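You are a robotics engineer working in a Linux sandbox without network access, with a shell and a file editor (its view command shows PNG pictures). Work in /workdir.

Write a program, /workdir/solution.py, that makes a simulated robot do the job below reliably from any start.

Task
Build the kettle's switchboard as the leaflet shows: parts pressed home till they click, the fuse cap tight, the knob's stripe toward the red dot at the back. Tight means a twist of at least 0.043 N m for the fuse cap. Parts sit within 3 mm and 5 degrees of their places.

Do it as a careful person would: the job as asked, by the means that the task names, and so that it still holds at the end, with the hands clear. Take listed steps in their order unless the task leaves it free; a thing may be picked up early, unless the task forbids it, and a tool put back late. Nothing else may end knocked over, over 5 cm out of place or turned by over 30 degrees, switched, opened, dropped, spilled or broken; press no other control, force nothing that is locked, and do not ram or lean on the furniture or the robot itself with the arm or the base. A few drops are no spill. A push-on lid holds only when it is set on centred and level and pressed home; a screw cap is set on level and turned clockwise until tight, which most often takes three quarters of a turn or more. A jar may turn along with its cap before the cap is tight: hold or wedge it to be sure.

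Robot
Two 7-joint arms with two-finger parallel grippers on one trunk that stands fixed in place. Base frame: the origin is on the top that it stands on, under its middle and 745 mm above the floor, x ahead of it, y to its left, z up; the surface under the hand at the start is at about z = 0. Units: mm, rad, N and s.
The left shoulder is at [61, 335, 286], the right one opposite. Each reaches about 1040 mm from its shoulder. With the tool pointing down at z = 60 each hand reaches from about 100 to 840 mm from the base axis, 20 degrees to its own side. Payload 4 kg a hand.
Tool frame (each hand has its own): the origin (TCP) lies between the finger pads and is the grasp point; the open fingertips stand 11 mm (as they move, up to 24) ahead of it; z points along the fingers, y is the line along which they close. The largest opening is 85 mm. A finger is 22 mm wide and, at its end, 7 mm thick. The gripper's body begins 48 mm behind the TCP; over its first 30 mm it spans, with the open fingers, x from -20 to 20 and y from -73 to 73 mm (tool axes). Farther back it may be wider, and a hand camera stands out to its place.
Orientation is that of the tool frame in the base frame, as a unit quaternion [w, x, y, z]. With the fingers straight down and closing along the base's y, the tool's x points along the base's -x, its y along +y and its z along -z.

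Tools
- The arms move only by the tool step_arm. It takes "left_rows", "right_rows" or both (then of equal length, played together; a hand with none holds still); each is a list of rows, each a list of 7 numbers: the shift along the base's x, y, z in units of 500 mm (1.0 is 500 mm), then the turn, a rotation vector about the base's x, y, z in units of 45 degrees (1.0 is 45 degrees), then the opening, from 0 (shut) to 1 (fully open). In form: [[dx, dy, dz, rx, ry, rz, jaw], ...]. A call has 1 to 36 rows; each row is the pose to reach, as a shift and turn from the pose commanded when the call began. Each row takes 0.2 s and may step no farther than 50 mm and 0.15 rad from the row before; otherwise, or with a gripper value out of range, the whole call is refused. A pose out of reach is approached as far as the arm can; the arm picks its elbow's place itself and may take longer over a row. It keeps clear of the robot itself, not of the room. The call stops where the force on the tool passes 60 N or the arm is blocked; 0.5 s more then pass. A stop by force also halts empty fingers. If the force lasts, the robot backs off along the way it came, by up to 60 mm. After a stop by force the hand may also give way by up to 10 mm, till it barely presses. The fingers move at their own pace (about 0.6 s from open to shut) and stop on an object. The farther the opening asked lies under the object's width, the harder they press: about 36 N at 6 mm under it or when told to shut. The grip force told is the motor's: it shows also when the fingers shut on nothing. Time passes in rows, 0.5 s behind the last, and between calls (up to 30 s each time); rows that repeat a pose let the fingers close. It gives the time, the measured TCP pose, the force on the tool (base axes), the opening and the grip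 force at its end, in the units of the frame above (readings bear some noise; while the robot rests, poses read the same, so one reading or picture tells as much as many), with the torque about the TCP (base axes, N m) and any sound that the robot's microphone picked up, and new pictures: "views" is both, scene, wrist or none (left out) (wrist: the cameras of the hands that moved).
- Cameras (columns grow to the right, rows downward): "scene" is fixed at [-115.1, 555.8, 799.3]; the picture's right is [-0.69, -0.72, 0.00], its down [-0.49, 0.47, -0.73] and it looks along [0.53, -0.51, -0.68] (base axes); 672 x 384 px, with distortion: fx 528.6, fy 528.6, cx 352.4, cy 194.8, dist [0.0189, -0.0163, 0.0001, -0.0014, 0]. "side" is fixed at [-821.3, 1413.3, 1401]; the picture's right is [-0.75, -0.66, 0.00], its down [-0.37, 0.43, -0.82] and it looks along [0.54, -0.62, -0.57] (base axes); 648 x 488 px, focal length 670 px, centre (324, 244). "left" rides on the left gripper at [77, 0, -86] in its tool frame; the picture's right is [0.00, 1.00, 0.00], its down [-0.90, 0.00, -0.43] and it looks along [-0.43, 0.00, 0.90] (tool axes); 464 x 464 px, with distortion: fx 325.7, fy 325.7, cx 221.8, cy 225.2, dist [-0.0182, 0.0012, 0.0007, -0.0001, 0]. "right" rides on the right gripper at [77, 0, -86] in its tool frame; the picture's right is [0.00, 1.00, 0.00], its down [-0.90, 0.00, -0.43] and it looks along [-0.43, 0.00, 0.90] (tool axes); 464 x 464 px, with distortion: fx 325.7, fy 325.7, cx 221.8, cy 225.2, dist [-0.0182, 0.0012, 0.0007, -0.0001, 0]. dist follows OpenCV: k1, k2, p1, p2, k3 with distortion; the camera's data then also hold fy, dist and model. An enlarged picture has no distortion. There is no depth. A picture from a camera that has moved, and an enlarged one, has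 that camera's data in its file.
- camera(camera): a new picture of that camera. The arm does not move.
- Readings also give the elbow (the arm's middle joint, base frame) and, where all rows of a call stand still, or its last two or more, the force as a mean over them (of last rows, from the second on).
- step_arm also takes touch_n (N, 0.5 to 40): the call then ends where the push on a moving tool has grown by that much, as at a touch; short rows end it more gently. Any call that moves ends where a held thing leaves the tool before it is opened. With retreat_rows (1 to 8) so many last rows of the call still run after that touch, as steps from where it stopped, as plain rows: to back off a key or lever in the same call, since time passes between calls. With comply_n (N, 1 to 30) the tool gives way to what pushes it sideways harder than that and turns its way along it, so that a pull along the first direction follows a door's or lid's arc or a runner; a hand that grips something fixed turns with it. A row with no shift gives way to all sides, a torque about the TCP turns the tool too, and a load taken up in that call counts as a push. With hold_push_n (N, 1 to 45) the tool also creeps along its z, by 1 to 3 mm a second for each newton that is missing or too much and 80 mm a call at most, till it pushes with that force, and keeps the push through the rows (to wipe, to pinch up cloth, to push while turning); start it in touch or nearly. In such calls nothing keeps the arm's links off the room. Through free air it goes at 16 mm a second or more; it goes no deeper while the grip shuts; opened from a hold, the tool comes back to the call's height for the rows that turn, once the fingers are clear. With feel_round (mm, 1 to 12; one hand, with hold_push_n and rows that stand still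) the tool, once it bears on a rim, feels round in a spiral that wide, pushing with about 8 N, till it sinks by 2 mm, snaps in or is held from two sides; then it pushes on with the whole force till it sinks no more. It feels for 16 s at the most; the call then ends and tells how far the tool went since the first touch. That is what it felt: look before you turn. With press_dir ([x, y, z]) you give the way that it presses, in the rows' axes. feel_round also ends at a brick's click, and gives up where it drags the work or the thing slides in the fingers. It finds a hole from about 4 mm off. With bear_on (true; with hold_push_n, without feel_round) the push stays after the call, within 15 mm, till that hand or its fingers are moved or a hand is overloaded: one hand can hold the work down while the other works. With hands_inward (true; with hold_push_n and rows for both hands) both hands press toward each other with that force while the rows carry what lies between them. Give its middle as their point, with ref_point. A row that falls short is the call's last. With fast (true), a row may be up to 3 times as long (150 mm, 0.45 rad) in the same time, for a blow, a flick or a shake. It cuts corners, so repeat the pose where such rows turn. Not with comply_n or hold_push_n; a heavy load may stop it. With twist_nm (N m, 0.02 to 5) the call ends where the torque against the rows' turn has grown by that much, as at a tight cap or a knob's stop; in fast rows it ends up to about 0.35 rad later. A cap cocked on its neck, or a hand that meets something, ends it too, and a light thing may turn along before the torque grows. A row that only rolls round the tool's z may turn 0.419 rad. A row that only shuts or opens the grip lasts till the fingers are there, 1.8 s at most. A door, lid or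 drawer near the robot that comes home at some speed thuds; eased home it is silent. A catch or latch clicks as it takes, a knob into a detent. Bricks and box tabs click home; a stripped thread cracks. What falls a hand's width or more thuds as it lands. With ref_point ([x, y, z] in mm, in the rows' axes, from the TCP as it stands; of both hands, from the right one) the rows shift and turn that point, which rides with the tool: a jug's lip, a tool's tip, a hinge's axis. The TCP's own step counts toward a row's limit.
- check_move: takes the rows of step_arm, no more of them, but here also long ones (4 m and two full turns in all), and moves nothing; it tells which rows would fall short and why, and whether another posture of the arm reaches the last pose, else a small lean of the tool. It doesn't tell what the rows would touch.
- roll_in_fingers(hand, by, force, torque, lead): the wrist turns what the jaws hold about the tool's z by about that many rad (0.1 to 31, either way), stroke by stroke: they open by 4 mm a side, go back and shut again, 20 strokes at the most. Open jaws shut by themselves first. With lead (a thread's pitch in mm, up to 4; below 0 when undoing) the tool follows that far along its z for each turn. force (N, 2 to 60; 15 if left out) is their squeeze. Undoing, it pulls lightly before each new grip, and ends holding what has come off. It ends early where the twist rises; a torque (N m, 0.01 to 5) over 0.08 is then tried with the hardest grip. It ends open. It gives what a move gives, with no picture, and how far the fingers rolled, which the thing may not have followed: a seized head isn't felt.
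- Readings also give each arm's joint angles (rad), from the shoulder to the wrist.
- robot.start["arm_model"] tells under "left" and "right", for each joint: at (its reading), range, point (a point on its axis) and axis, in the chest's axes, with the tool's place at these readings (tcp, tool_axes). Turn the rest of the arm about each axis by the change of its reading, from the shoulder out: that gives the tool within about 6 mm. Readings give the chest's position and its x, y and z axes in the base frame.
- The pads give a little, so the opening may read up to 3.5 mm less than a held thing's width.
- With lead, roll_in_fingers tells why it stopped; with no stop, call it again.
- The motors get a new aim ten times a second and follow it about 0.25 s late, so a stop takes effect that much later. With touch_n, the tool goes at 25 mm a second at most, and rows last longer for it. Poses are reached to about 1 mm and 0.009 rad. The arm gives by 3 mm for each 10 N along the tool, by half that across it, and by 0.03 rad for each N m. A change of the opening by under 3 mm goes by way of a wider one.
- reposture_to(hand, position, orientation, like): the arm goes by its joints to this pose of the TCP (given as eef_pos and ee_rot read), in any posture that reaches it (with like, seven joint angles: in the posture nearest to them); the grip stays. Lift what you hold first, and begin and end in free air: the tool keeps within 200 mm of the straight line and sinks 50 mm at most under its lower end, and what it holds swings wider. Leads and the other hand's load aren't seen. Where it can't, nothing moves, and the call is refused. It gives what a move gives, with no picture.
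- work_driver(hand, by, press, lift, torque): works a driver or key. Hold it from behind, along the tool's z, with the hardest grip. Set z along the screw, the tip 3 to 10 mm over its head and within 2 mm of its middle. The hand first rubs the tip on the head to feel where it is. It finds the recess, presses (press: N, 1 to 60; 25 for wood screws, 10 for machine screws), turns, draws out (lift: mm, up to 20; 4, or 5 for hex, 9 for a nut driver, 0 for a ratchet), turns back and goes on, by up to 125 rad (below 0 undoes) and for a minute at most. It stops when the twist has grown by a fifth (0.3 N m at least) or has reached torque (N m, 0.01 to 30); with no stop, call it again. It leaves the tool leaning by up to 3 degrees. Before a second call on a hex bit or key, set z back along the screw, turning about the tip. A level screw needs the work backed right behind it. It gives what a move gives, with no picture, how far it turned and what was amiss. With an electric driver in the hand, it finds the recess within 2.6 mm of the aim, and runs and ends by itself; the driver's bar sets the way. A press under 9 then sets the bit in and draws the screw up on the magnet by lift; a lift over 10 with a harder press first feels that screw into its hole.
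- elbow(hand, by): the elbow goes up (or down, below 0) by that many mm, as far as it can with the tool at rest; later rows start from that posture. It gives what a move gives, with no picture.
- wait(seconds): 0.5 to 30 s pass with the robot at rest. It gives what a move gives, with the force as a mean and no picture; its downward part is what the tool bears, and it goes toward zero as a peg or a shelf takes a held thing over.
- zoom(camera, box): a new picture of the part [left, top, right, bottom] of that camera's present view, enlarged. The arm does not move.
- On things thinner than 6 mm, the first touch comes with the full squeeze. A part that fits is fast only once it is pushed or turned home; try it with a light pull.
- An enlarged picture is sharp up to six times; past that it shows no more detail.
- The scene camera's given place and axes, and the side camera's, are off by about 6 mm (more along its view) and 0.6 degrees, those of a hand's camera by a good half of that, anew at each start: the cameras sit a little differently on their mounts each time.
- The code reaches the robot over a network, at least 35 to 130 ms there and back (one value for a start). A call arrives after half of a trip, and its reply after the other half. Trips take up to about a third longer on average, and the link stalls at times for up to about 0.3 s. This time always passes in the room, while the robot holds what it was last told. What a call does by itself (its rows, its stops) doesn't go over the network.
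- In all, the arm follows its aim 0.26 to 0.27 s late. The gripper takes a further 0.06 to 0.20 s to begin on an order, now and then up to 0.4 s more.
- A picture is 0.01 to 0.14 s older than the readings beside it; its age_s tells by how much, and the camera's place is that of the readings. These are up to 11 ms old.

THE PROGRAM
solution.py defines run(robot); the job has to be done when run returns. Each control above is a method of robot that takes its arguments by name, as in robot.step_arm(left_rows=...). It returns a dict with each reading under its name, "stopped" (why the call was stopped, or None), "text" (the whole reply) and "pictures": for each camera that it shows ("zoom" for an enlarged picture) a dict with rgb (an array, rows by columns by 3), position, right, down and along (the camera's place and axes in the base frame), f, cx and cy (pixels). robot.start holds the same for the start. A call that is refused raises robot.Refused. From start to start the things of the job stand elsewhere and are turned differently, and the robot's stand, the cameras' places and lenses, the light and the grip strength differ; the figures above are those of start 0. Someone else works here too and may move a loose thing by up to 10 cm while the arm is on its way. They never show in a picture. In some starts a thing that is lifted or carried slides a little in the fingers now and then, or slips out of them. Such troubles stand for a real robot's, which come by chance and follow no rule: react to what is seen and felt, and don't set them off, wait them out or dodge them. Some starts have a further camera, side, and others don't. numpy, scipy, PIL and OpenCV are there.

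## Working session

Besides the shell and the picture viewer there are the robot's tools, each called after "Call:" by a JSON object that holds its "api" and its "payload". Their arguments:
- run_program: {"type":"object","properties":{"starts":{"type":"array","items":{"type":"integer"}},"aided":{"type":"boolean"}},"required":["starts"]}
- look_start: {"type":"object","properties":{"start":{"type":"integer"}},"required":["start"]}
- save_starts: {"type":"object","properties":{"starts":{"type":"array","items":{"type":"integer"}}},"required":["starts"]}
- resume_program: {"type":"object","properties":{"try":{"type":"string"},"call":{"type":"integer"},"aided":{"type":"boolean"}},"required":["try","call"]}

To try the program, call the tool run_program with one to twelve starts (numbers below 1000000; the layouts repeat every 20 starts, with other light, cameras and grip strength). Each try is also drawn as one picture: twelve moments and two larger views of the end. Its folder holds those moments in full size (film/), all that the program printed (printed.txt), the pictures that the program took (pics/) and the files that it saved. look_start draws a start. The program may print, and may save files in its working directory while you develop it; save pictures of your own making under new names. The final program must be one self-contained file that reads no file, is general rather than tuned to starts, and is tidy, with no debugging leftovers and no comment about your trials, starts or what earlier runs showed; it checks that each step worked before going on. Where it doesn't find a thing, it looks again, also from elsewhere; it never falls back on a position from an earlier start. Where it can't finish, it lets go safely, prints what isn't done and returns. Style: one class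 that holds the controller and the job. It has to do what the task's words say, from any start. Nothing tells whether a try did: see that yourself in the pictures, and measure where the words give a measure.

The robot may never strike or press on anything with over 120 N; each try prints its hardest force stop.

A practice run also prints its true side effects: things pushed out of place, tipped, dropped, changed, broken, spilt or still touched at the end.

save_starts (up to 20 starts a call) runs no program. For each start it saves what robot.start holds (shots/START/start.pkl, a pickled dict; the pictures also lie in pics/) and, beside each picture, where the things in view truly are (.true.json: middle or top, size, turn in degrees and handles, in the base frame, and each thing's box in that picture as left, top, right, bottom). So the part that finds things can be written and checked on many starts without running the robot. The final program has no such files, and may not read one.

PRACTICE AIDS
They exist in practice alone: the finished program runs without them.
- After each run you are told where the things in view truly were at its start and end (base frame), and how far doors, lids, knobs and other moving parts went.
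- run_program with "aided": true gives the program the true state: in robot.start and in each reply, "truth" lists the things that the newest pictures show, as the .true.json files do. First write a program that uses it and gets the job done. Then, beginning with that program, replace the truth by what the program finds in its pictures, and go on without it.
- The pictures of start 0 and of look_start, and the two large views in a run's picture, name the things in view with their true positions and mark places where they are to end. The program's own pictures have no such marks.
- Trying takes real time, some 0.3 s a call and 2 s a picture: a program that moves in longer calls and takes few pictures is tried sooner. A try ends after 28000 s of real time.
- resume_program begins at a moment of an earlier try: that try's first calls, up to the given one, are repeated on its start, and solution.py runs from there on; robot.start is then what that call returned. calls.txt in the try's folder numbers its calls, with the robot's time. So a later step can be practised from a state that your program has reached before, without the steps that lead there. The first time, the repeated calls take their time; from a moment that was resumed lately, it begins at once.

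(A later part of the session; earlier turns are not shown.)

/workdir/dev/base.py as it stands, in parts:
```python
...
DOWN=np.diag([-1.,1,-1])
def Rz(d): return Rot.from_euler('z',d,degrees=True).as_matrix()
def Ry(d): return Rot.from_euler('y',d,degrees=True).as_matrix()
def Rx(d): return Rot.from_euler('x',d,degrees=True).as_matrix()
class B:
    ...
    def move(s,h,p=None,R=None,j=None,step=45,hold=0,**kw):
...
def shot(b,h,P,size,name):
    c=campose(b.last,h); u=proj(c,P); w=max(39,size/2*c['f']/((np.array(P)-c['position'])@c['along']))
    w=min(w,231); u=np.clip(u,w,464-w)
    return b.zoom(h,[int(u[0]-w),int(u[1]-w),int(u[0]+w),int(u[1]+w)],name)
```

View /tmp/a.png

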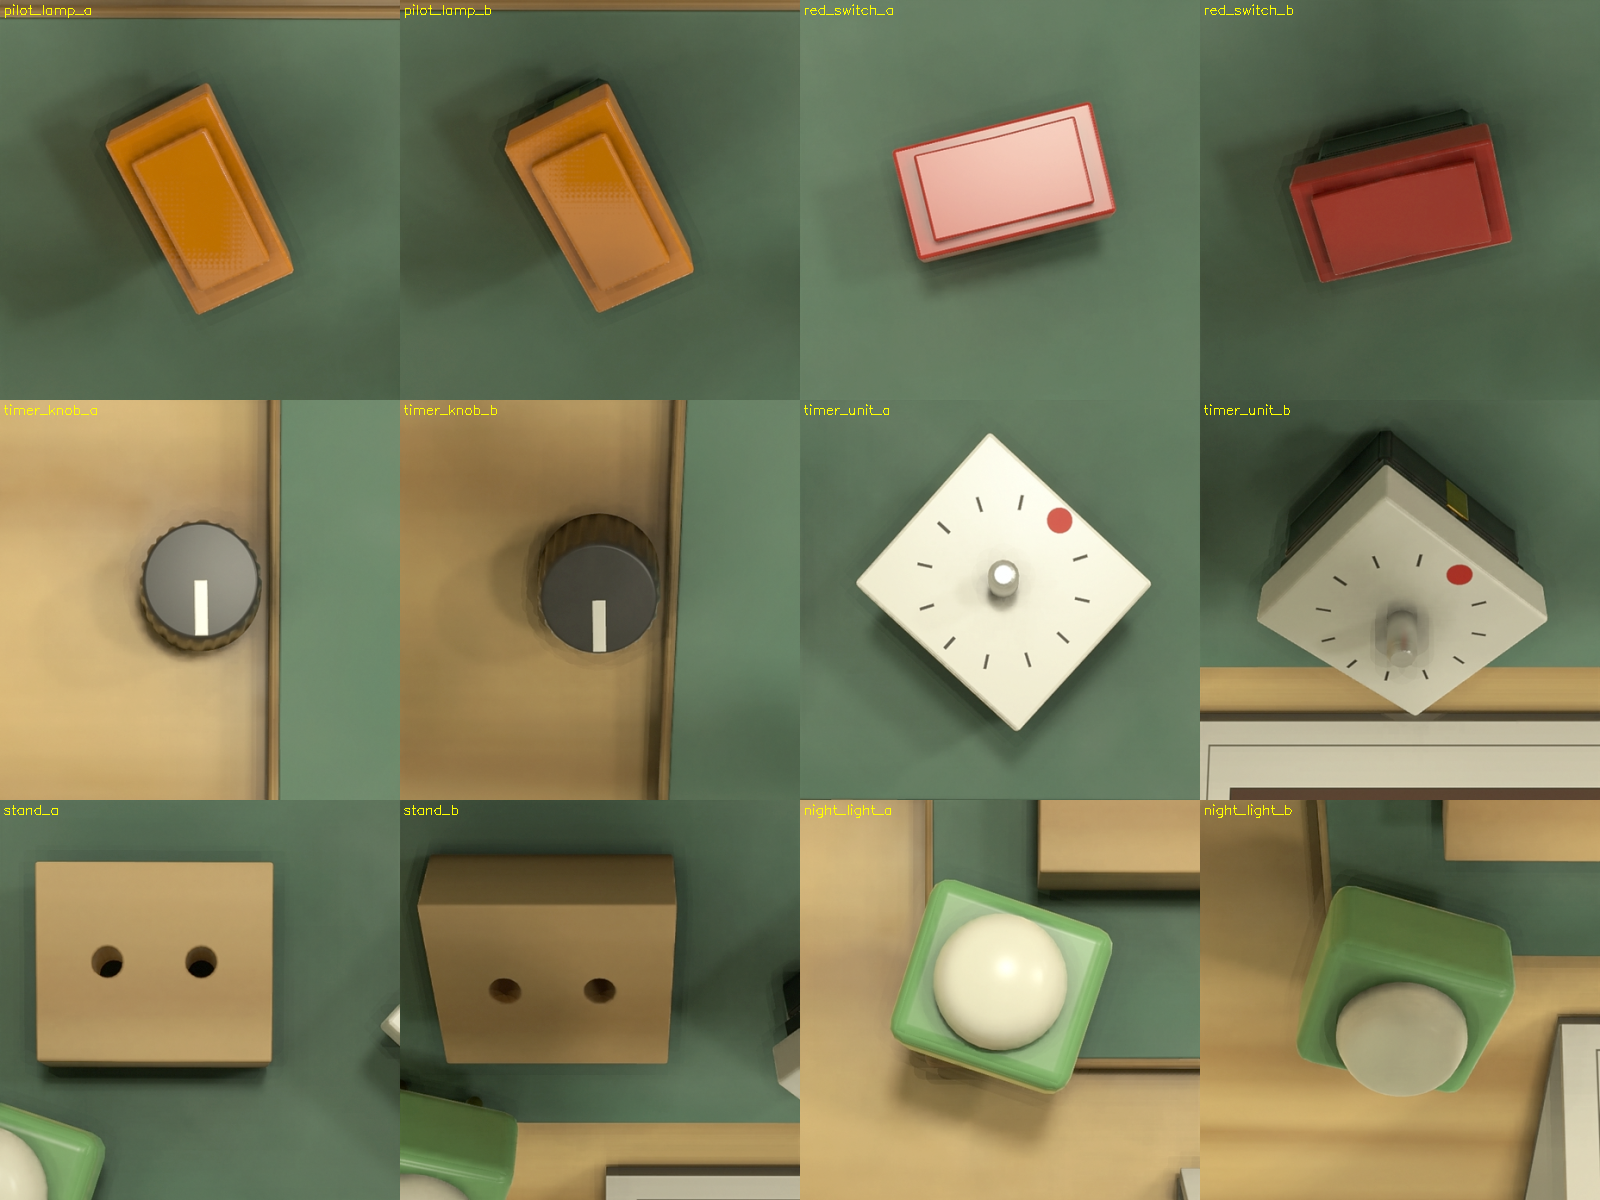

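View /tmp/b.png

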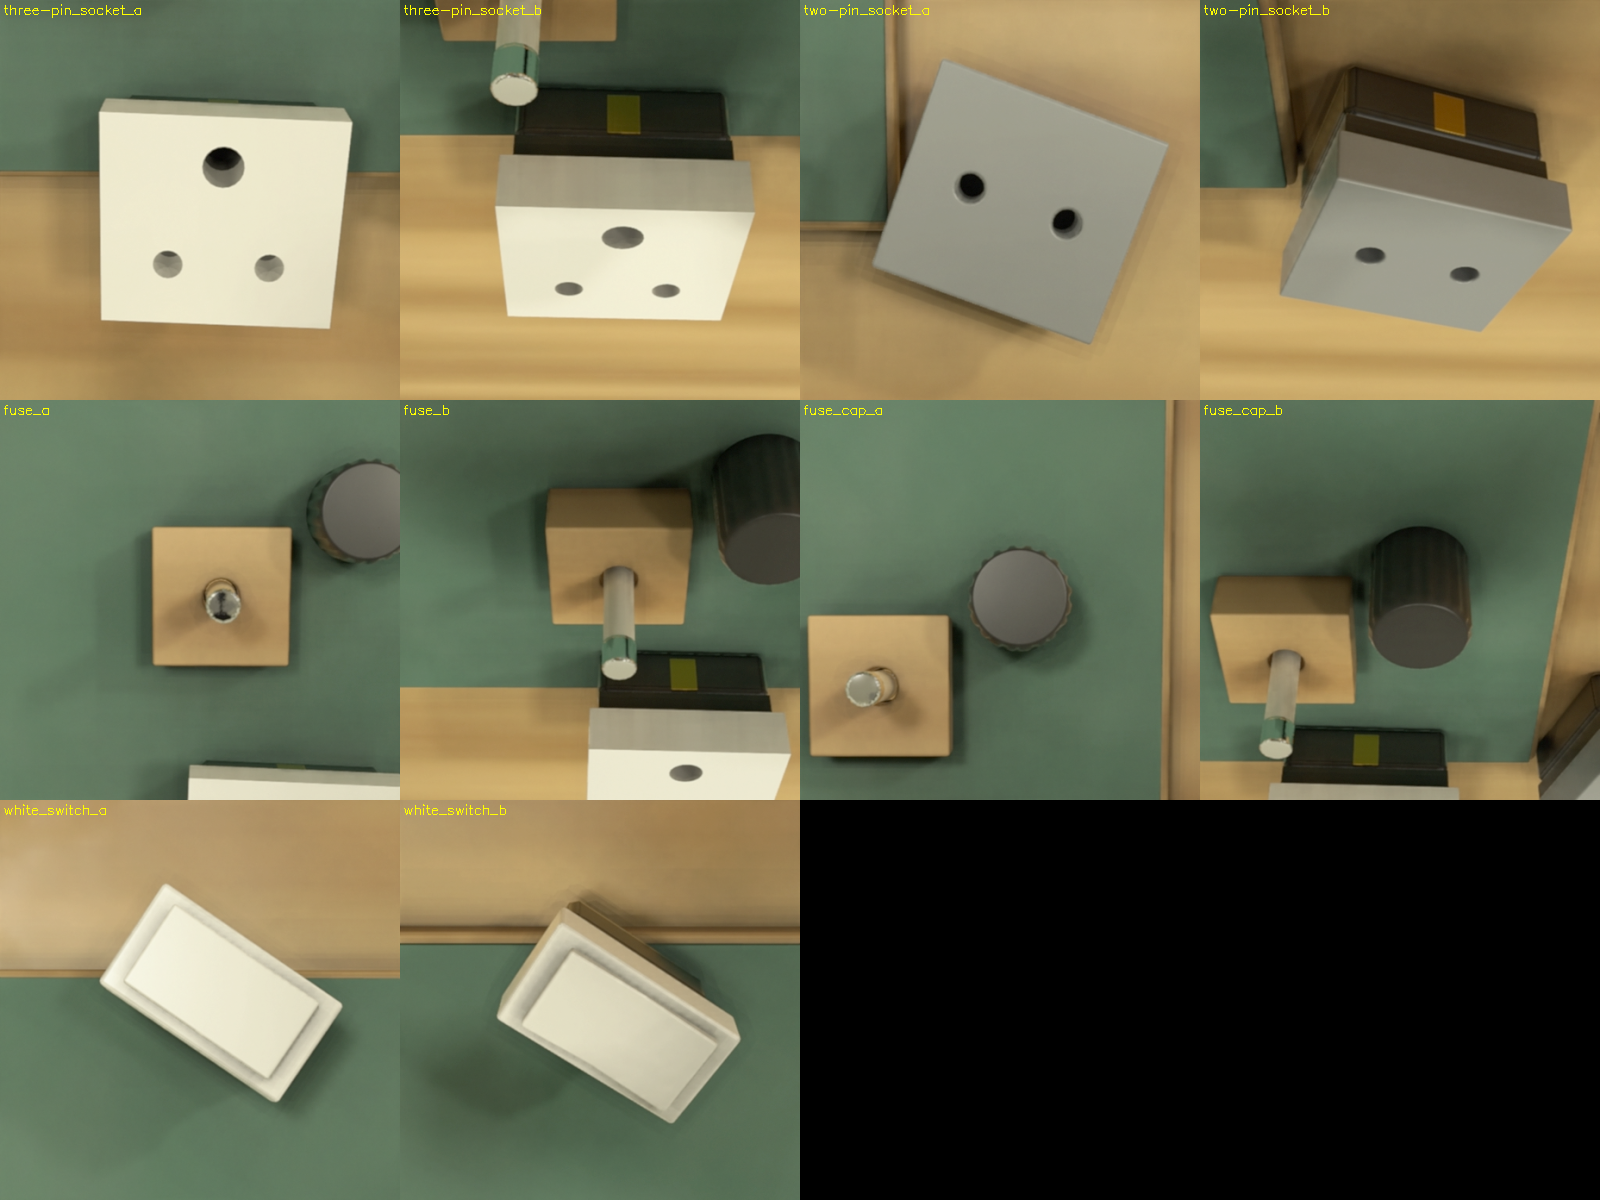

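View /tmp/c.png

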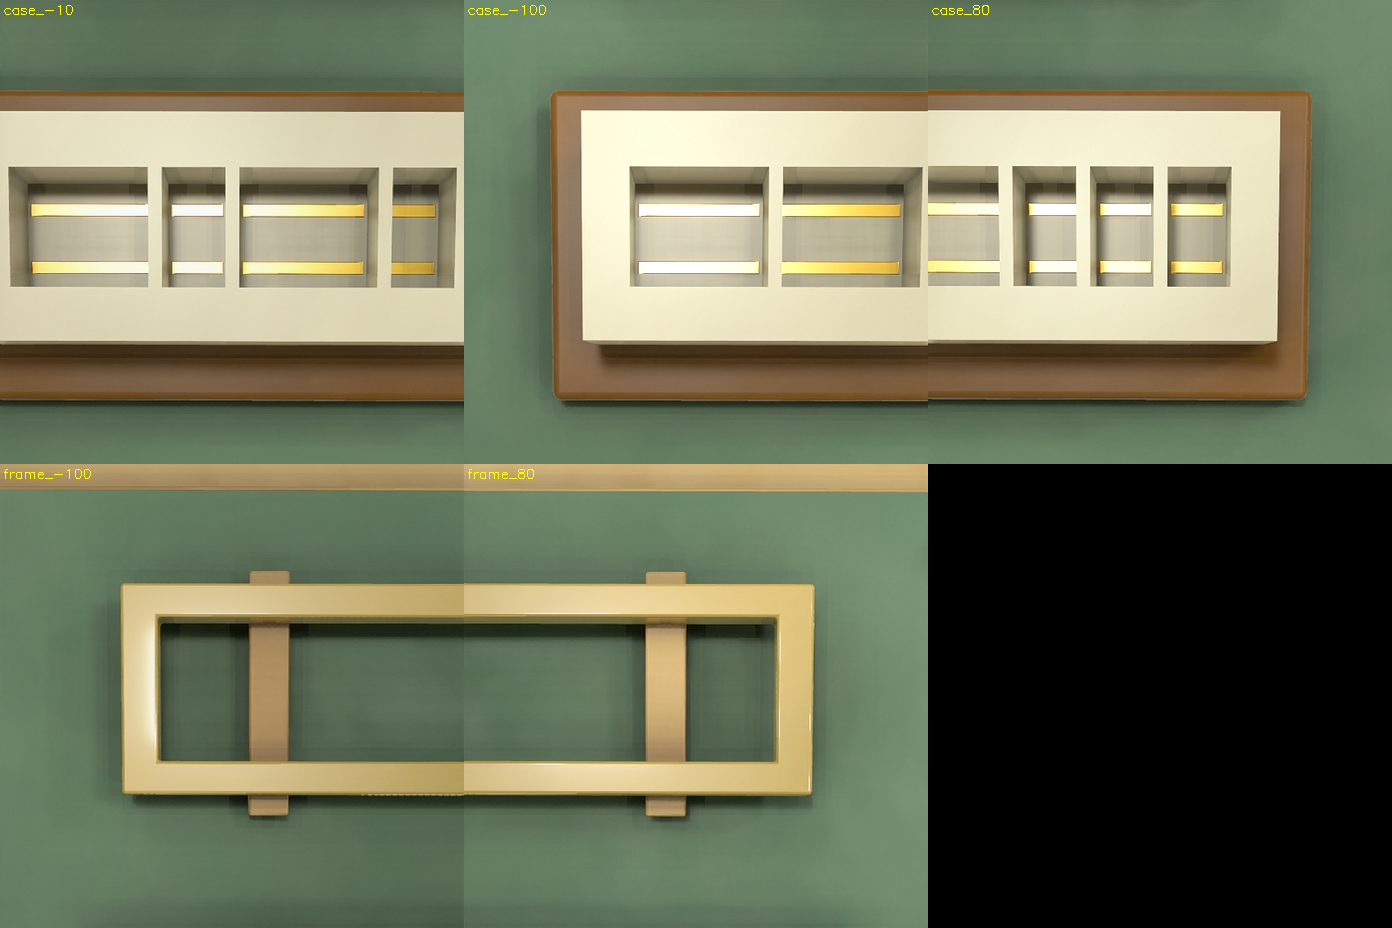

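```bash
cd /workdir; cut -c1-1500 runs/005_start0/printed.txt | head -30; cat runs/005_start0/calls.txt | head -30; ls runs/005_start0/pics | head -20
```

```text
[{'name': 'fuse', 'centre': [435.0, 300.0, 27.0], 'size': [6.0, 6.0, 35.0], 'yaw': -90.0, 'tilt': 0, 'foot_top_z': [9.0, 44.0]}, {'name': 'fuse holder', 'centre': [531.0, 170.0, 19.0], 'size': [22.0, 40.0, 38.0], 'yaw': -51.0, 'tilt': 0, 'foot_top_z': [0.0, 38.0]}, {'name': 'pilot lamp', 'centre': [224.0, -214.0, 26.0], 'size': [22.0, 40.0, 33.0], 'yaw': -64.0, 'tilt': 0, 'foot_top_z': [9.0, 42.0]}, {'name': 'red switch', 'centre': [342.0, -228.0, 26.0], 'size': [22.0, 40.0, 34.0], 'yaw': 14.0, 'tilt': 0, 'foot_top_z': [9.0, 43.0]}, {'name': 'three-pin socket', 'centre': [489.0, 315.0, 25.0], 'size': [44.0, 40.0, 31.0], 'yaw': 88.0, 'tilt': 0, 'foot_top_z': [9.0, 40.0]}, {'name': 'white switch', 'centre': [198.0, 206.0, 26.0], 'size': [22.0, 40.0, 34.0], 'yaw': -34.0, 'tilt': 0, 'foot_top_z': [9.0, 43.0]}, {'name': 'two-pin socket', 'centre': [483.0, 385.0, 16.0], 'size': [44.0, 40.0, 31.0], 'yaw': 70.0, 'tilt': 0, 'foot_top_z': [0.0, 31.0]}, {'name': 'timer unit', 'centre': [443.0, -255.0, 30.0], 'size': [44.0, 40.0, 42.0], 'yaw': 48.0, 'tilt': 0, 'foot_top_z': [9.0, 51.0]}, {'name': 'cover frame', 'centre': [255.0, -10.0, 24.0], 'size': [246.0, 60.0, 9.0], 'yaw': -90.0, 'tilt': 0, 'foot_top_z': [19.0, 28.0]}, {'name': 'fuse cap', 'centre': [418.0, 328.0, 20.0], 'size': [20.0, 20.0, 21.0], 'yaw': -97.0, 'tilt': 0, 'foot_top_z': [9.0, 30.0]}, {'name': 'timer knob', 'centre': [283.0, -394.0, 9.0], 'size': [25.0, 25.0, 17.0], 'yaw': -89.0, 'tilt': 0, 'foot_top_z': [0.0, 17.0]},
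right [ 244. -214.  250.] -> [243.1, -215.8, 250.7] [0.1, 0.0, 0.1] 85.1 None
right [ 244. -214.  120.] -> [244.4, -215.1, 120.5] [-0.3, -0.3, 0.1] 85.1 None
right [ 189. -214.   85.] -> [236.1, -214.6, 115.0] [0.3, 0.1, -0.2] 85.1 None
right [ 204. -214.  250.] -> [252.7, -213.1, 280.5] [0.5, 0.3, 0.4] 85.1 None
right [ 362. -228.  250.] -> [408.7, -227.4, 279.7] [0.1, 0.7, -0.1] 85.1 None
right [ 362. -228.  120.] -> [408.4, -226.9, 149.8] [0.5, -0.3, 0.0] 85.1 None
right [ 307. -228.   85.] -> [353.0, -227.1, 116.0] [0.7, 0.3, -0.4] 85.1 None
right [ 322. -228.  250.] -> [372.1, -225.9, 280.1] [-0.7, 0.6, -0.3] 85.1 None
right [ 463. -255.  250.] -> [511.0, -254.8, 279.4] [0.8, -0.2, 0.4] 85.1 None
right [ 463. -255.  120.] -> [511.4, -254.5, 150.9] [0.3, 0.2, 0.1] 85.1 None
right [ 383. -255.   85.] -> [431.3, -254.3, 115.8] [-0.8, -0.3, 0.9] 85.1 None
right [ 423. -255.  250.] -> [471.2, -253.6, 282.3] [0.3, 0.5, -0.9] 85.1 None
right [ 455. -320.  250.] -> [503.9, -318.1, 282.3] [0.3, -0.3, 0.3] 85.1 None
right [ 455. -320.  120.] -> [503.8, -319.0, 150.3] [0.9, -0.8, 0.2] 85.1 None
right [ 375. -320.   85.] -> [422.6, -318.0, 115.2] [-0.6, -0.2, -0.7] 85.1 None
right [ 415. -320.  250.] -> [461.4, -320.6, 281.9] [0.1, 0.3, -0.3] 85.1 None
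right [ 496. -362.  250.] -> [544.3, -360.9, 281.0] [1.0, 0.4, -0.9] 85.1 None
right [ 496. -362.  120.] -> [542.0, -360.3, 152.9] [-0.3, -0.5, 0.4] 85.1 None
right [ 416. -362.   85.] -> [463.2, -361.3, 115.5] [0.1, 0.4, 0.4] 85.1 None
right [ 456. -362.  250.] -> [502.4, -363.7, 280.4] [-0.5, -0.1, -0.1] 85.1 None
right [ 303. -394.  250.] -> [349.5, -394.4, 279.1] [-0.3, -1.1, 0.3] 85.1 None
right [ 303. -394.  120.] -> [350.7, -394.2, 150.8] [-0.7, 0.0, -0.5] 85.1 None
right [ 248. -394.   85.] -> [296.2, -394.4, 115.1] [0.1, 0.1, -0.5] 85.1 None
right [ 263. -394.  250.] -> [310.1, -393.7, 279.9] [0.4, -0.8, -1.0] 85.1 None
left [509. 315. 250.] -> [509.1, 314.0, 249.7] [-0.6, 0.1, -0.9] 85.5 None
left [509. 315. 120.] -> [508.2, 315.4, 118.3] [-0.4, -0.9, 0.6] 85.5 None
left [429. 315.  85.] -> [452.1, 315.4, 95.3] [0.0, -0.2, 0.2] 85.5 None
left [469. 315. 250.] -> [492.2, 314.9, 260.2] [0.3, 0.4, 0.1] 85.5 None
left [503. 385. 250.] -> [527.6, 383.4, 260.7] [0.3, -0.3, 0.0] 85.5 None
1 2.3 s step_arm
2 3.8 s step_arm
3 3.9 s zoom
4 5.2 s step_arm
5 5.3 s zoom
6 7.2 s step_arm
7 8.7 s step_arm
8 10.2 s step_arm
9 10.3 s zoom
10 11.9 s step_arm
11 12.1 s zoom
12 13.8 s step_arm
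13 15.3 s step_arm
14 16.7 s step_arm
15 16.9 s zoom
16 19.6 s step_arm
17 19.7 s zoom
18 23.0 s step_arm
19 24.2 s step_arm
20 25.7 s step_arm
21 25.8 s zoom
22 28.6 s step_arm
23 28.8 s zoom
24 32.5 s step_arm
25 33.7 s step_arm
26 35.1 s step_arm
27 35.3 s zoom
28 37.7 s step_arm
29 37.8 s zoom
30 40.7 s step_arm
000_left.json
000_left.png
000_right.json
000_right.png
000_scene.json
000_scene.png
000_side.json
000_side.png
003_zoom.json
003_zoom.png
006_zoom.json
006_zoom.png
010_zoom.json
010_zoom.png
013_zoom.json
013_zoom.png
018_zoom.json
018_zoom.png
020_zoom.json
020_zoom.png
```

```bash
cd /workdir; cat > dev/e2.py <<'E'
def run(robot):
    b=B(robot); log=[]
    rng=np.random.default_rng(0)
    r=robot.check_move(right_rows=[[-0.27,-0.44,-0.4,0,0,0,1],[-0.37,-0.44,-0.53,0,-0.55,0,1],[-0.37,-0.44,-0.4,0,0,4,1],[-0.37,-0.44,-0.4,0,0,7.9,1]]); print(r)
    r=robot.check_move(right_rows=[[-0.27,-0.44,-0.4,0,0,0,1]]); print(r)
    r=robot.check_move(right_rows=[[-0.7,-0.1,-0.6,0,0,0,1]]); print(r)
    r=robot.check_move(right_rows=[[-0.1,0.85,0,0,0,0,1]]); print(r)
    for h,home in (('right',[350,-400,300]),('left',[350,400,300])):
        k=0
        for yaw in (0,45,90,0,-45,-90):
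            for rep in range(4):
                R=Rz(yaw)@Ry(rng.uniform(-15,15))@Rx(rng.uniform(-8,8))@DOWN if rep>1 else Rz(yaw)@DOWN
                P=np.array([380,-10+rng.uniform(-90,90),59])
                p=P+Rz(yaw)@[rng.uniform(10,40),0,0]+[0,0,rng.uniform(70,150)]
                r=b.move(h,p,R,hold=1 if rep else 0)
                if k==0: print(r['text']); print(r.keys())
                z=shot(b,h,P,150,f'c_{h}_{k}')
                w=robot.wait(seconds=0.5) if k%4==0 else None
                z2=shot(b,h,P,150,f'c_{h}_{k}b') if k%4==0 else None
                log.append(dict(h=h,k=k,cp=p,cR=R,r={a:v for a,v in r.items() if a not in('pictures','truth')},w=w and {a:v for a,v in w.items() if a not in('pictures','truth')},pic=z['pictures']['zoom'],pic2=z2 and z2['pictures']['zoom']))
                k+=1
        b.move(h,b.p[h]+[0,0,100],DOWN)
        b.move(h,home,DOWN)
    pickle.dump(log,open('log.pkl','wb'))
    r=b.move('right',[244,-214,120],DOWN)
    r=b.move('right',[189,-214,85],Ry(-25)@DOWN); print(r['text'])
E
cat dev/base.py dev/e2.py > solution.py
```

```text
(no output)
```

Call:
{"api": "run_program", "payload": {"starts": [0], "aided": true}}

```text
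start 0: the program ran to its end; ended at 113 s after 130 calls; force stops 0; side effects: none; picture: runs/006_start0/film.png
truly, at the start (base frame, mm): fuse middle [435.0, 300.0, 27.0], turned -90.0 degrees; fuse holder middle [531.0, 170.0, 19.0], turned -51.0 degrees; pilot lamp middle [224.0, -214.0, 26.0], turned -64.0 degrees; red switch middle [342.0, -228.0, 26.0], turned 14.0 degrees; three-pin socket middle [489.0, 315.0, 25.0], turned 88.0 degrees; white switch middle [198.0, 206.0, 26.0], turned -34.0 degrees; two-pin socket middle [483.0, 385.0, 16.0], turned 70.0 degrees; timer unit middle [443.0, -255.0, 30.0], turned 48.0 degrees; cover frame middle [255.0, -10.0, 24.0], turned -90.0 degrees; fuse cap middle [418.0, 328.0, 20.0], turned -97.0 degrees; timer knob middle [283.0, -394.0, 9.0], turned -89.0 degrees; night light middle [476.0, -362.0, 34.0], turned -108.0 degrees; switchboard case middle [380.0, -10.0, 34.0], turned -90.0 degrees; green work board middle [340.0, -10.0, 14.0], turned -90.0 degrees; leaflet middle [610.0, -110.0, 133.0], turned -90.0 degrees
truly, at the end (base frame, mm): fuse middle [435.0, 300.0, 27.0], turned -90.0 degrees; fuse holder middle [531.0, 170.0, 19.0], turned -51.0 degrees; pilot lamp middle [224.0, -214.0, 26.0], turned -64.0 degrees; red switch middle [342.0, -228.0, 26.0], turned 14.0 degrees; three-pin socket middle [489.0, 315.0, 25.0], turned 88.0 degrees; two-pin socket middle [483.0, 385.0, 16.0], turned 70.0 degrees; timer unit middle [443.0, -255.0, 30.0], turned 48.0 degrees; cover frame middle [255.0, -10.0, 24.0], turned -90.0 degrees; fuse cap middle [418.0, 328.0, 20.0], turned -97.0 degrees; timer knob middle [283.0, -394.0, 9.0], turned -89.0 degrees; night light middle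 [476.0, -362.0, 34.0], turned -108.0 degrees; green work board middle [340.0, -10.0, 14.0], turned -90.0 degrees; switchboard case middle [380.0, -10.0, 34.0], turned -90.0 degrees; leaflet middle [610.0, -110.0, 133.0], turned -90.0 degrees
9 -30.6 147.1] -> [403.0, 43.9, 149.1] [-0.7, -0.6, 0.3] 85.5 None
left [380.  -58.9 175.9] -> [402.5, 45.1, 149.1] [0.5, 0.2, 0.4] 85.5 None
left [380.   34.  173.8] -> [402.1, 139.5, 145.7] [-0.9, 1.1, -0.3] 85.5 None
left [380.   76.1 205.7] -> [402.9, 182.0, 178.4] [0.1, 0.4, 0.6] 85.5 None
left [380.   42.4 140.6] -> [402.1, 148.1, 113.5] [0.1, -0.2, 0.3] 85.5 None
left [417.3 -26.8 132.4] -> [440.0, 79.0, 103.1] [0.3, -0.1, 0.0] 85.5 None
left [402.5  48.1 195.4] -> [425.2, 153.1, 166.4] [-0.3, 0.5, -0.5] 85.5 None
left [409.6 -85.8 150.9] -> [430.7, 19.4, 120.8] [-0.3, 0.3, 0.5] 85.5 None
left [415.9 -77.2 133.8] -> [438.0, 29.2, 104.3] [0.7, 0.1, 0.0] 85.5 None
left [396.2 -47.6 168.1] -> [418.0, 57.0, 140.0] [-0.1, 0.3, -0.1] 85.5 None
left [403.5  52.2 153.7] -> [426.4, 157.9, 123.5] [-0.1, 0.0, 0.5] 85.5 None
left [397.9  40.7 156.5] -> [421.3, 145.6, 127.8] [-0.5, -0.4, 0.0] 85.5 None
left [405.7 -92.9 194. ] -> [430.9, 11.9, 164.4] [0.1, 1.0, -0.3] 85.5 None
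left [380.  -18.5 203.1] -> [402.0, 86.7, 173.5] [0.6, 0.0, 0.0] 85.5 None
left [380.   -1.1 148.8] -> [403.0, 105.4, 119.9] [1.1, 0.2, -0.1] 85.5 None
left [380.   13.6 160.6] -> [402.5, 119.0, 132.7] [0.7, -0.3, -0.1] 85.5 None
left [380.  -11.7 171.1] -> [403.4, 94.0, 143.2] [-0.1, -0.3, -0.2] 85.5 None
left [380.  -11.7 271.1] -> [402.9, 94.1, 242.3] [0.3, 0.0, -0.2] 85.5 None
left [350. 400. 300.] -> [370.7, 506.3, 271.6] [-0.8, -0.3, -0.1] 85.5 None
right [ 244. -214.  120.] -> [244.8, -216.0, 119.4] [0.9, 0.3, 0.1] 85.1 None
right [ 189. -214.   85.] -> [235.1, -214.4, 113.0] [0.2, -0.5, -0.4] 85.1 None
time_s: 112.9
left_eef_pos: [370.8, 505.9, 271.5]
left_ee_rot: [-0.062, 0.543, 0.837, 0.007]
left_force: [0.2, -0.3, 0.6]
left_torque: [0.0, 0.0, -0.02]
left_width: 85.5
left_grasp_force: 0.0
left_joint angles: [0.604, 0.616, 1.648, 1.794, -0.499, 1.4, -0.85]
left_elbow: [272.4, 198.8, 626.4]
right_eef_pos: [235.1, -214.4, 113.0]
right_ee_rot: [0.035, 0.0, 0.999, 0.0]
right_force: [0.2, -0.5, -0.4]
right_torque: [0.01, -0.01, -0.03]
right_width: 85.1
right_grasp_force: 0.0
right_joint angles: [-0.433, 0.586, -1.497, 2.529, 0.986, 0.805, 1.307]
right_elbow: [263.1, -436.8, 641.7]
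right hand out of reach, approached as far as the arm can: row 1 (row 1: joint 4 at its end (1 is at the shoulder); short by 6.0 mm and 0.035 rad)
right joints allow a turn about the tool's z of: [5.061, -2.094]
chest position: [0.0, 0.1, 285.8]
chest axes: [[1.0, 0.0, 0.0], [0.0, 1.0, 0.0], [0.0, 0.0, 1.0]]
```

```bash
cd /workdir; cut -c1-1200 runs/006_start0/printed.txt | grep -v '^\(right\|left\) \[' 
```

```text
{'stopped': None, 'text': 'right hand would fall short: row 2, 3, 4 (row 2: joint 4 at its end (1 is at the shoulder); short by 63.0 mm and 0.314 rad; another posture of the arm reaches the last pose)', 'right hand would fall short': 'row 2, 3, 4 (row 2: joint 4 at its end (1 is at the shoulder); short by 63.0 mm and 0.314 rad; another posture of the arm reaches the last pose)', 'truth': [{'name': 'fuse', 'centre': [435.0, 300.0, 27.0], 'size': [6.0, 6.0, 35.0], 'yaw': -90.0, 'tilt': 0, 'foot_top_z': [9.0, 44.0]}, {'name': 'fuse holder', 'centre': [531.0, 170.0, 19.0], 'size': [22.0, 40.0, 38.0], 'yaw': -51.0, 'tilt': 0, 'foot_top_z': [0.0, 38.0]}, {'name': 'pilot lamp', 'centre': [224.0, -214.0, 26.0], 'size': [22.0, 40.0, 33.0], 'yaw': -64.0, 'tilt': 0, 'foot_top_z': [9.0, 42.0]}, {'name': 'red switch', 'centre': [342.0, -228.0, 26.0], 'size': [22.0, 40.0, 34.0], 'yaw': 14.0, 'tilt': 0, 'foot_top_z': [9.0, 43.0]}, {'name': 'three-pin socket', 'centre': [489.0, 315.0, 25.0], 'size': [44.0, 40.0, 31.0], 'yaw': 88.0, 'tilt': 0, 'foot_top_z': [9.0, 40.0]}, {'name': 'white switch', 'centre': [198.0, 206.0, 26.0], 'size': [22.0, 40.0, 34.0], 'yaw': -34.0, 'tilt': 0, 'foot_top_z': [9.0,
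{'stopped': None, 'text': 'every row is in reach', 'every row is in reach': '', 'truth': [{'name': 'fuse', 'centre': [435.0, 300.0, 27.0], 'size': [6.0, 6.0, 35.0], 'yaw': -90.0, 'tilt': 0, 'foot_top_z': [9.0, 44.0]}, {'name': 'fuse holder', 'centre': [531.0, 170.0, 19.0], 'size': [22.0, 40.0, 38.0], 'yaw': -51.0, 'tilt': 0, 'foot_top_z': [0.0, 38.0]}, {'name': 'pilot lamp', 'centre': [224.0, -214.0, 26.0], 'size': [22.0, 40.0, 33.0], 'yaw': -64.0, 'tilt': 0, 'foot_top_z': [9.0, 42.0]}, {'name': 'red switch', 'centre': [342.0, -228.0, 26.0], 'size': [22.0, 40.0, 34.0], 'yaw': 14.0, 'tilt': 0, 'foot_top_z': [9.0, 43.0]}, {'name': 'three-pin socket', 'centre': [489.0, 315.0, 25.0], 'size': [44.0, 40.0, 31.0], 'yaw': 88.0, 'tilt': 0, 'foot_top_z': [9.0, 40.0]}, {'name': 'white switch', 'centre': [198.0, 206.0, 26.0], 'size': [22.0, 40.0, 34.0], 'yaw': -34.0, 'tilt': 0, 'foot_top_z': [9.0, 43.0]}, {'name': 'two-pin socket', 'centre': [483.0, 385.0, 16.0], 'size': [44.0, 40.0, 31.0], 'yaw': 70.0, 'tilt': 0, 'foot_top_z': [0.0, 31.0]}, {'name': 'timer unit', 'centre': [443.0, -255.0, 30.0], 'size': [44.0, 40.0, 42.0], 'yaw': 48.0, 'tilt': 0, 'foot_top_z': [9.0, 51.0]}, {'name': 'cover fr
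{'stopped': None, 'text': "right hand would fall short: row 1 (row 1: the arm would meet the robot's body; short by 47.0 mm and 0.0 rad; no clear posture reaches the last pose from here)", 'right hand would fall short': "row 1 (row 1: the arm would meet the robot's body; short by 47.0 mm and 0.0 rad; no clear posture reaches the last pose from here)", 'truth': [{'name': 'fuse', 'centre': [435.0, 300.0, 27.0], 'size': [6.0, 6.0, 35.0], 'yaw': -90.0, 'tilt': 0, 'foot_top_z': [9.0, 44.0]}, {'name': 'fuse holder', 'centre': [531.0, 170.0, 19.0], 'size': [22.0, 40.0, 38.0], 'yaw': -51.0, 'tilt': 0, 'foot_top_z': [0.0, 38.0]}, {'name': 'pilot lamp', 'centre': [224.0, -214.0, 26.0], 'size': [22.0, 40.0, 33.0], 'yaw': -64.0, 'tilt': 0, 'foot_top_z': [9.0, 42.0]}, {'name': 'red switch', 'centre': [342.0, -228.0, 26.0], 'size': [22.0, 40.0, 34.0], 'yaw': 14.0, 'tilt': 0, 'foot_top_z': [9.0, 43.0]}, {'name': 'three-pin socket', 'centre': [489.0, 315.0, 25.0], 'size': [44.0, 40.0, 31.0], 'yaw': 88.0, 'tilt': 0, 'foot_top_z': [9.0, 40.0]}, {'name': 'white switch', 'centre': [198.0, 206.0, 26.0], 'size': [22.0, 40.0, 34.0], 'yaw': -34.0, 'tilt': 0, 'foot_top_z': [9.0, 43.0]}, {'name': 'two-pin s
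{'stopped': None, 'text': 'right hand would fall short: row 1 (row 1: joint 6 at its end (1 is at the shoulder); short by 199.0 mm and 0.0 rad; no clear posture reaches the last pose from here)', 'right hand would fall short': 'row 1 (row 1: joint 6 at its end (1 is at the shoulder); short by 199.0 mm and 0.0 rad; no clear posture reaches the last pose from here)', 'truth': [{'name': 'fuse', 'centre': [435.0, 300.0, 27.0], 'size': [6.0, 6.0, 35.0], 'yaw': -90.0, 'tilt': 0, 'foot_top_z': [9.0, 44.0]}, {'name': 'fuse holder', 'centre': [531.0, 170.0, 19.0], 'size': [22.0, 40.0, 38.0], 'yaw': -51.0, 'tilt': 0, 'foot_top_z': [0.0, 38.0]}, {'name': 'pilot lamp', 'centre': [224.0, -214.0, 26.0], 'size': [22.0, 40.0, 33.0], 'yaw': -64.0, 'tilt': 0, 'foot_top_z': [9.0, 42.0]}, {'name': 'red switch', 'centre': [342.0, -228.0, 26.0], 'size': [22.0, 40.0, 34.0], 'yaw': 14.0, 'tilt': 0, 'foot_top_z': [9.0, 43.0]}, {'name': 'three-pin socket', 'centre': [489.0, 315.0, 25.0], 'size': [44.0, 40.0, 31.0], 'yaw': 88.0, 'tilt': 0, 'foot_top_z': [9.0, 40.0]}, {'name': 'white switch', 'centre': [198.0, 206.0, 26.0], 'size': [22.0, 40.0, 34.0], 'yaw': -34.0, 'tilt': 0, 'foot_top_z': [9.0, 43.0]}, {'nam
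time_s: 2.2
left_eef_pos: [471.6, 453.3, 323.5]
left_ee_rot: [0.0, 0.0, 1.0, 0.0]
left_force: [-0.3, -0.6, 0.6]
left_torque: [0.03, -0.01, 0.0]
left_width: 85.5
left_grasp_force: 0.0
left_joint angles: [0.162, 0.316, 0.639, 1.478, -0.188, 1.41, -2.658]
left_elbow: [194.7, 314.0, 685.7]
right_eef_pos: [397.3, 16.1, 132.9]
right_ee_rot: [-0.001, 0.0, 1.0, -0.001]
right_force: [1.2, 0.0, 0.0]
right_torque: [-0.01, 0.02, 0.02]
right_width: 85.1
right_grasp_force: 0.1
right_joint angles: [0.784, 0.593, -0.019, 1.635, 0.012, 0.915, 2.335]
right_elbow: [231.1, -167.1, 636.4]
right joints allow a turn about the tool's z of: [6.283, -1.571]
chest position: [0.0, 0.1, 285.8]
chest axes: [[1.0, 0.0, 0.0], [0.0, 1.0, 0.0], [0.0, 0.0, 1.0]]
dict_keys(['stopped', 'text', 'time_s', 'left_eef_pos', 'left_ee_rot', 'left_force', 'left_torque', 'left_width', 'left_grasp_force', 'left_joint angles', 'left_elbow', 'right_eef_pos', 'right_ee_rot', 'right_force', 'right_torque', 'right_width', 'right_grasp_force', 'right_joint angles', 'right_elbow', "right joints allow a turn about the tool's z of", 'chest position', 'chest axes', 'truth', 'pictures'])
time_s: 58.9
left_eef_pos: [420.1, -54.8, 206.1]
left_ee_rot: [0.002, 0.006, 1.0, 0.002]
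left_force: [0.1, -0.5, 0.0]
left_torque: [0.04, 0.01, 0.02]
left_width: 85.5
left_grasp_force: 0.1
left_joint angles: [1.415, 1.342, 2.028, 1.389, -1.401, 2.049, -3.06]
left_elbow: [138.4, -75.5, 374.6]
left hand out of reach, approached as far as the arm can: row 13 (row 13: joint 6, 7 at its end (1 is at the shoulder); short by 19.0 mm and 0.0 rad)
right_eef_pos: [350.1, -398.2, 297.8]
right_ee_rot: [-0.001, 0.0, 1.0, 0.001]
right_force: [0.3, 0.1, 0.2]
right_torque: [-0.03, 0.03, -0.02]
right_width: 85.1
right_grasp_force: 0.0
right_joint angles: [-1.255, 0.852, -2.009, 1.868, 0.752, 1.684, 2.314]
right_elbow: [142.1, -632.9, 567.9]
left joints allow a turn about the tool's z of: [6.283, 0.0]
chest position: [0.0, 0.1, 285.8]
chest axes: [[1.0, 0.0, 0.0], [0.0, 1.0, 0.0], [0.0, 0.0, 1.0]]
dict_keys(['stopped', 'text', 'time_s', 'left_eef_pos', 'left_ee_rot', 'left_force', 'left_torque', 'left_width', 'left_grasp_force', 'left_joint angles', 'left_elbow', 'left hand out of reach, approached as far as the arm can', 'right_eef_pos', 'right_ee_rot', 'right_force', 'right_torque', 'right_width', 'right_grasp_force', 'right_joint angles', 'right_elbow', "left joints allow a turn about the tool's z of", 'chest position', 'chest axes', 'truth', 'pictures'])
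time_s: 112.9
left_eef_pos: [370.8, 505.9, 271.5]
left_ee_rot: [-0.062, 0.543, 0.837, 0.007]
left_force: [0.2, -0.3, 0.6]
left_torque: [0.0, 0.0, -0.02]
left_width: 85.5
left_grasp_force: 0.0
left_joint angles: [0.604, 0.616, 1.648, 1.794, -0.499, 1.4, -0.85]
left_elbow: [272.4, 198.8, 626.4]
right_eef_pos: [235.1, -214.4, 113.0]
right_ee_rot: [0.035, 0.0, 0.999, 0.0]
right_force: [0.2, -0.5, -0.4]
right_torque: [0.01, -0.01, -0.03]
right_width: 85.1
right_grasp_force: 0.0
right_joint angles: [-0.433, 0.586, -1.497, 2.529, 0.986, 0.805, 1.307]
right_elbow: [263.1, -436.8, 641.7]
right hand out of reach, approached as far as the arm can: row 1 (row 1: joint 4 at its end (1 is at the shoulder); short by 6.0 mm and 0.035 rad)
right joints allow a turn about the tool's z of: [5.061, -2.094]
chest position: [0.0, 0.1, 285.8]
chest axes: [[1.0, 0.0, 0.0], [0.0, 1.0, 0.0], [0.0, 0.0, 1.0]]
```

```bash
cd /workdir; cat > /tmp/t.py <<'E'
import pickle,numpy as np,cv2
def rect(pic,c,ex,ey,w,h,res):
    xs=(np.arange(int(w/res))+.5)*res-w/2; ys=(np.arange(int(h/res))+.5)*res-h/2
    P=np.array(c)+xs[None,:,None]*np.array(ex)+ys[:,None,None]*np.array(ey)
    d=P-pic['position']; z=d@pic['along']
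    u=pic['cx']+pic['f']*(d@pic['right'])/z; v=pic['cy']+pic['f']*(d@pic['down'])/z
    return cv2.remap(pic['rgb'],u.astype('f'),v.astype('f'),cv2.INTER_CUBIC),xs,ys
from scipy.signal import find_peaks
def edges(prof,xs,th=4):
    g=np.abs(np.gradient(prof.astype(float),axis=0)).sum(1); p,_=find_peaks(g,height=th,distance=4)
    return [(round(xs[i],2),int(g[i])) for i in p]
if __name__=='__main__':
  for n in ('case_-100','case_-10','case_80'):
    p=pickle.load(open(f'runs/005_start0/{n}.pkl','rb'))
    print({k:v for k,v in p.items() if k!='rgb'})
    im,xs,ys=rect(p,[380,-10,59],[0,1,0],[1,0,0],300,120,.1)
    print('y',[(float(a),b) for a,b in edges(im[590:610].mean(0),xs)])
    k={'case_-100':600,'case_-10':1700,'case_80':2500}[n]
    print('x',[(float(a),b) for a,b in edges(im[:,k-10:k+10].mean(1),ys)])
  for n in ('frame_-100','frame_80'):
    p=pickle.load(open(f'runs/005_start0/{n}.pkl','rb'))
    im,xs,ys=rect(p,[255,-10,28],[0,1,0],[1,0,0],300,120,.1)
    print('y',[(float(a),b) for a,b in edges(im[590:610].mean(0),xs)])
    k={'frame_-100':900,'frame_80':2100}[n]
    print('x',[(float(a),b) for a,b in edges(im[:,k-10:k+10].mean(1),ys)])
E
cp /tmp/t.py meas.py; python3 meas.py
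```

```text
{'position': array([ 420.7, -101.4,  288. ]), 'right': array([4.e-04, 1.e+00, 3.e-04]), 'down': array([ 9.974e-01, -4.000e-04,  7.240e-02]), 'along': array([ 7.240e-02,  3.000e-04, -9.974e-01]), 'f': 793.3, 'cx': 230.1, 'cy': 432.7, 'age_s': 0.089}
y [(-131.85, 16), (-130.65, 6), (-130.15, 27), (-123.95, 10), (-123.25, 110), (-122.75, 12), (-110.35, 5), (-109.75, 62), (-108.65, 22), (-108.15, 17), (-107.05, 11), (-106.65, 8), (-104.45, 4), (-75.65, 4), (-72.45, 6), (-71.95, 46), (-71.55, 35), (-71.15, 10), (-70.75, 13), (-70.25, 59), (-69.85, 15), (-66.85, 18), (-66.45, 65), (-65.85, 6), (-62.55, 7), (-32.05, 43), (-31.45, 9), (-30.75, 5), (-30.25, 5), (-28.35, 4), (-27.35, 6), (-26.85, 53), (-26.35, 16), (-25.35, 29), (-24.95, 218)]
x [(-42.65, 5), (-39.05, 11), (-38.65, 15), (-37.45, 23), (-34.05, 16), (-33.55, 128), (-33.15, 5), (-18.75, 7), (-18.15, 95), (-17.75, 23), (-16.95, 4), (-15.25, 4), (-14.85, 5), (-14.35, 8), (-13.45, 21), (-13.05, 4), (-10.75, 15), (-10.15, 24), (-9.65, 18), (-9.05, 14), (-8.15, 25), (-7.75, 58), (-4.55, 119), (-4.15, 112), (-3.55, 4), (7.55, 5), (8.05, 51), (8.45, 113), (11.45, 138), (11.85, 70), (12.35, 7), (14.85, 6), (15.45, 57), (15.85, 14), (30.15, 15), (30.75, 103), (31.15, 20), (31.85, 43), (32.55, 4), (35.75, 10), (36.25, 4), (37.35, 6), (38.35, 4), (45.55, 12), (46.35, 4), (47.05, 7), (47.45, 18), (48.05, 42), (48.65, 5), (49.35, 5), (49.85, 11), (51.75, 6)]
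{'position': array([419.3,  -8.5, 286.5]), 'right': array([ 1.e-04,  1.e+00, -2.e-04]), 'down': array([ 9.974e-01, -1.000e-04,  7.220e-02]), 'along': array([ 7.220e-02, -2.000e-04, -9.974e-01]), 'f': 789.4, 'cx': 238.8, 'cy': 428.1, 'age_s': 0.097}
y [(-66.45, 211), (-64.25, 13), (-63.75, 65), (-63.25, 13), (-59.85, 5), (-59.25, 7), (-58.35, 10), (-57.25, 9), (-56.65, 9), (-56.15, 4), (-55.55, 4), (-29.85, 4), (-28.25, 7), (-24.45, 47), (-23.85, 7), (-21.05, 7), (-20.55, 69), (-20.15, 9), (-19.25, 14), (-18.85, 26), (-18.15, 13), (-17.25, 15), (-16.65, 9), (-15.25, 4), (-6.25, 8), (-2.95, 12), (-2.35, 40), (-1.95, 15), (1.05, 40), (1.45, 127), (1.95, 26), (2.45, 11), (3.15, 14), (3.85, 7), (5.35, 9), (34.05, 5), (37.15, 4), (37.65, 31), (38.05, 14), (38.65, 9), (39.95, 9), (40.85, 47), (41.45, 7), (44.15, 13), (44.75, 66), (45.35, 5), (48.65, 5), (57.85, 31), (58.45, 10), (58.85, 5), (59.35, 4), (62.35, 16), (62.85, 66), (63.35, 12), (64.85, 26), (65.25, 218)]
x [(-42.85, 4), (-38.85, 14), (-37.55, 15), (-33.95, 16), (-33.45, 98), (-33.05, 24), (-18.55, 15), (-18.15, 69), (-17.65, 14), (-16.95, 7), (-14.85, 6), (-14.25, 8), (-13.45, 17), (-10.95, 8), (-10.35, 16), (-9.75, 13), (-9.25, 10), (-8.25, 22), (-7.75, 94), (-7.35, 10), (-5.05, 8), (-4.65, 108), (-4.05, 51), (7.95, 38), (8.45, 71), (8.85, 20), (10.95, 15), (11.45, 83), (11.95, 69), (12.55, 6), (14.95, 12), (15.45, 48), (15.85, 14), (30.25, 19), (30.75, 78), (31.75, 48), (32.35, 8), (35.55, 9), (36.05, 4), (37.25, 6), (45.35, 8), (46.05, 5), (46.85, 7), (47.25, 15), (47.85, 38), (48.45, 6), (49.65, 13), (51.55, 5)]
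{'position': array([419.5,  81. , 288.2]), 'right': array([-0.e+00,  1.e+00, -3.e-04]), 'down': array([9.974e-01, 1.000e-04, 7.160e-02]), 'along': array([ 7.160e-02, -3.000e-04, -9.974e-01]), 'f': 793.7, 'cx': 237.5, 'cy': 427.8, 'age_s': 0.095}
y [(23.25, 191), (39.65, 6), (43.05, 7), (43.45, 54), (44.05, 7), (46.75, 12), (47.35, 71), (47.75, 8), (48.45, 9), (49.55, 6), (50.05, 17), (50.85, 13), (51.45, 5), (52.35, 12), (52.95, 15), (53.55, 12), (54.15, 10), (54.65, 5), (61.55, 5), (64.95, 14), (65.35, 58), (65.95, 9), (68.95, 8), (69.35, 72), (70.55, 13), (71.15, 39), (71.65, 10), (72.05, 8), (72.55, 10), (73.15, 15), (73.75, 12), (74.55, 9), (81.85, 4), (83.55, 9), (86.05, 4), (86.95, 12), (87.45, 54), (87.85, 15), (90.85, 35), (91.35, 116), (91.85, 22), (92.35, 7), (93.35, 10), (93.95, 12), (94.45, 6), (95.15, 12), (104.25, 6), (107.95, 27), (108.35, 30), (109.45, 59), (122.45, 38), (122.95, 114), (123.45, 19), (129.85, 9), (130.45, 20), (131.55, 19), (131.95, 16)]
x [(-39.15, 15), (-38.15, 4), (-37.65, 16), (-33.95, 18), (-33.55, 146), (-32.95, 14), (-18.75, 14), (-18.15, 99), (-17.55, 4), (-15.95, 4), (-14.95, 6), (-14.45, 8), (-13.55, 17), (-10.75, 15), (-10.25, 16), (-9.65, 11), (-8.75, 6), (-7.85, 101), (-5.15, 6), (-4.75, 87), (-4.25, 72), (-3.85, 19), (7.45, 5), (7.85, 25), (8.35, 84), (8.75, 14), (10.85, 8), (11.45, 111), (11.85, 69), (14.85, 10), (15.45, 80), (30.15, 14), (30.75, 93), (31.15, 17), (31.75, 44), (32.35, 6), (35.65, 11), (36.05, 4), (37.25, 5), (38.15, 4), (45.55, 7), (45.95, 6), (46.85, 8), (47.45, 21), (47.85, 42), (48.35, 9), (49.35, 8), (49.95, 7), (51.55, 5)]
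y [(-125.75, 5), (-122.05, 39), (-121.25, 63), (-120.85, 6), (-114.95, 4), (-114.35, 4), (-113.15, 8), (-112.45, 52), (-111.75, 45), (-110.95, 33), (-110.45, 6), (-109.85, 4), (-107.15, 5), (-90.05, 5), (-86.05, 34), (-85.45, 16), (-84.95, 5), (-75.55, 4), (-75.05, 48), (-74.55, 9), (-70.95, 4), (-25.75, 79)]
x [(-56.95, 8), (-56.55, 15), (-55.95, 32), (-31.25, 8), (-30.65, 52), (-30.05, 24), (-22.35, 32), (-21.65, 40), (-21.25, 5), (-20.35, 11), (-19.85, 39), (-19.45, 9), (-16.15, 14), (-15.65, 9), (17.85, 10), (18.35, 34), (18.95, 29), (26.75, 22), (27.15, 27), (27.75, 55), (28.35, 5), (30.95, 7), (31.65, 9)]
y [(24.15, 81), (24.55, 9), (71.45, 6), (74.65, 16), (75.15, 69), (75.75, 18), (76.15, 5), (85.55, 4), (86.35, 66), (86.85, 8), (87.65, 9), (111.15, 11), (111.75, 34), (112.55, 66), (121.55, 19), (122.05, 65), (122.75, 7), (125.95, 5)]
x [(-59.65, 5), (-56.15, 7), (-55.75, 17), (-55.25, 37), (-54.75, 9), (-30.85, 8), (-30.25, 57), (-29.65, 31), (-22.05, 116), (-21.35, 29), (-20.95, 9), (-19.95, 8), (-19.35, 41), (-15.75, 16), (-15.35, 5), (-14.85, 8), (-14.15, 5), (18.55, 51), (19.35, 58), (19.95, 5), (26.95, 66), (27.45, 24), (28.25, 34), (28.65, 6), (30.15, 4), (31.05, 7), (31.95, 12), (33.65, 4)]
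```

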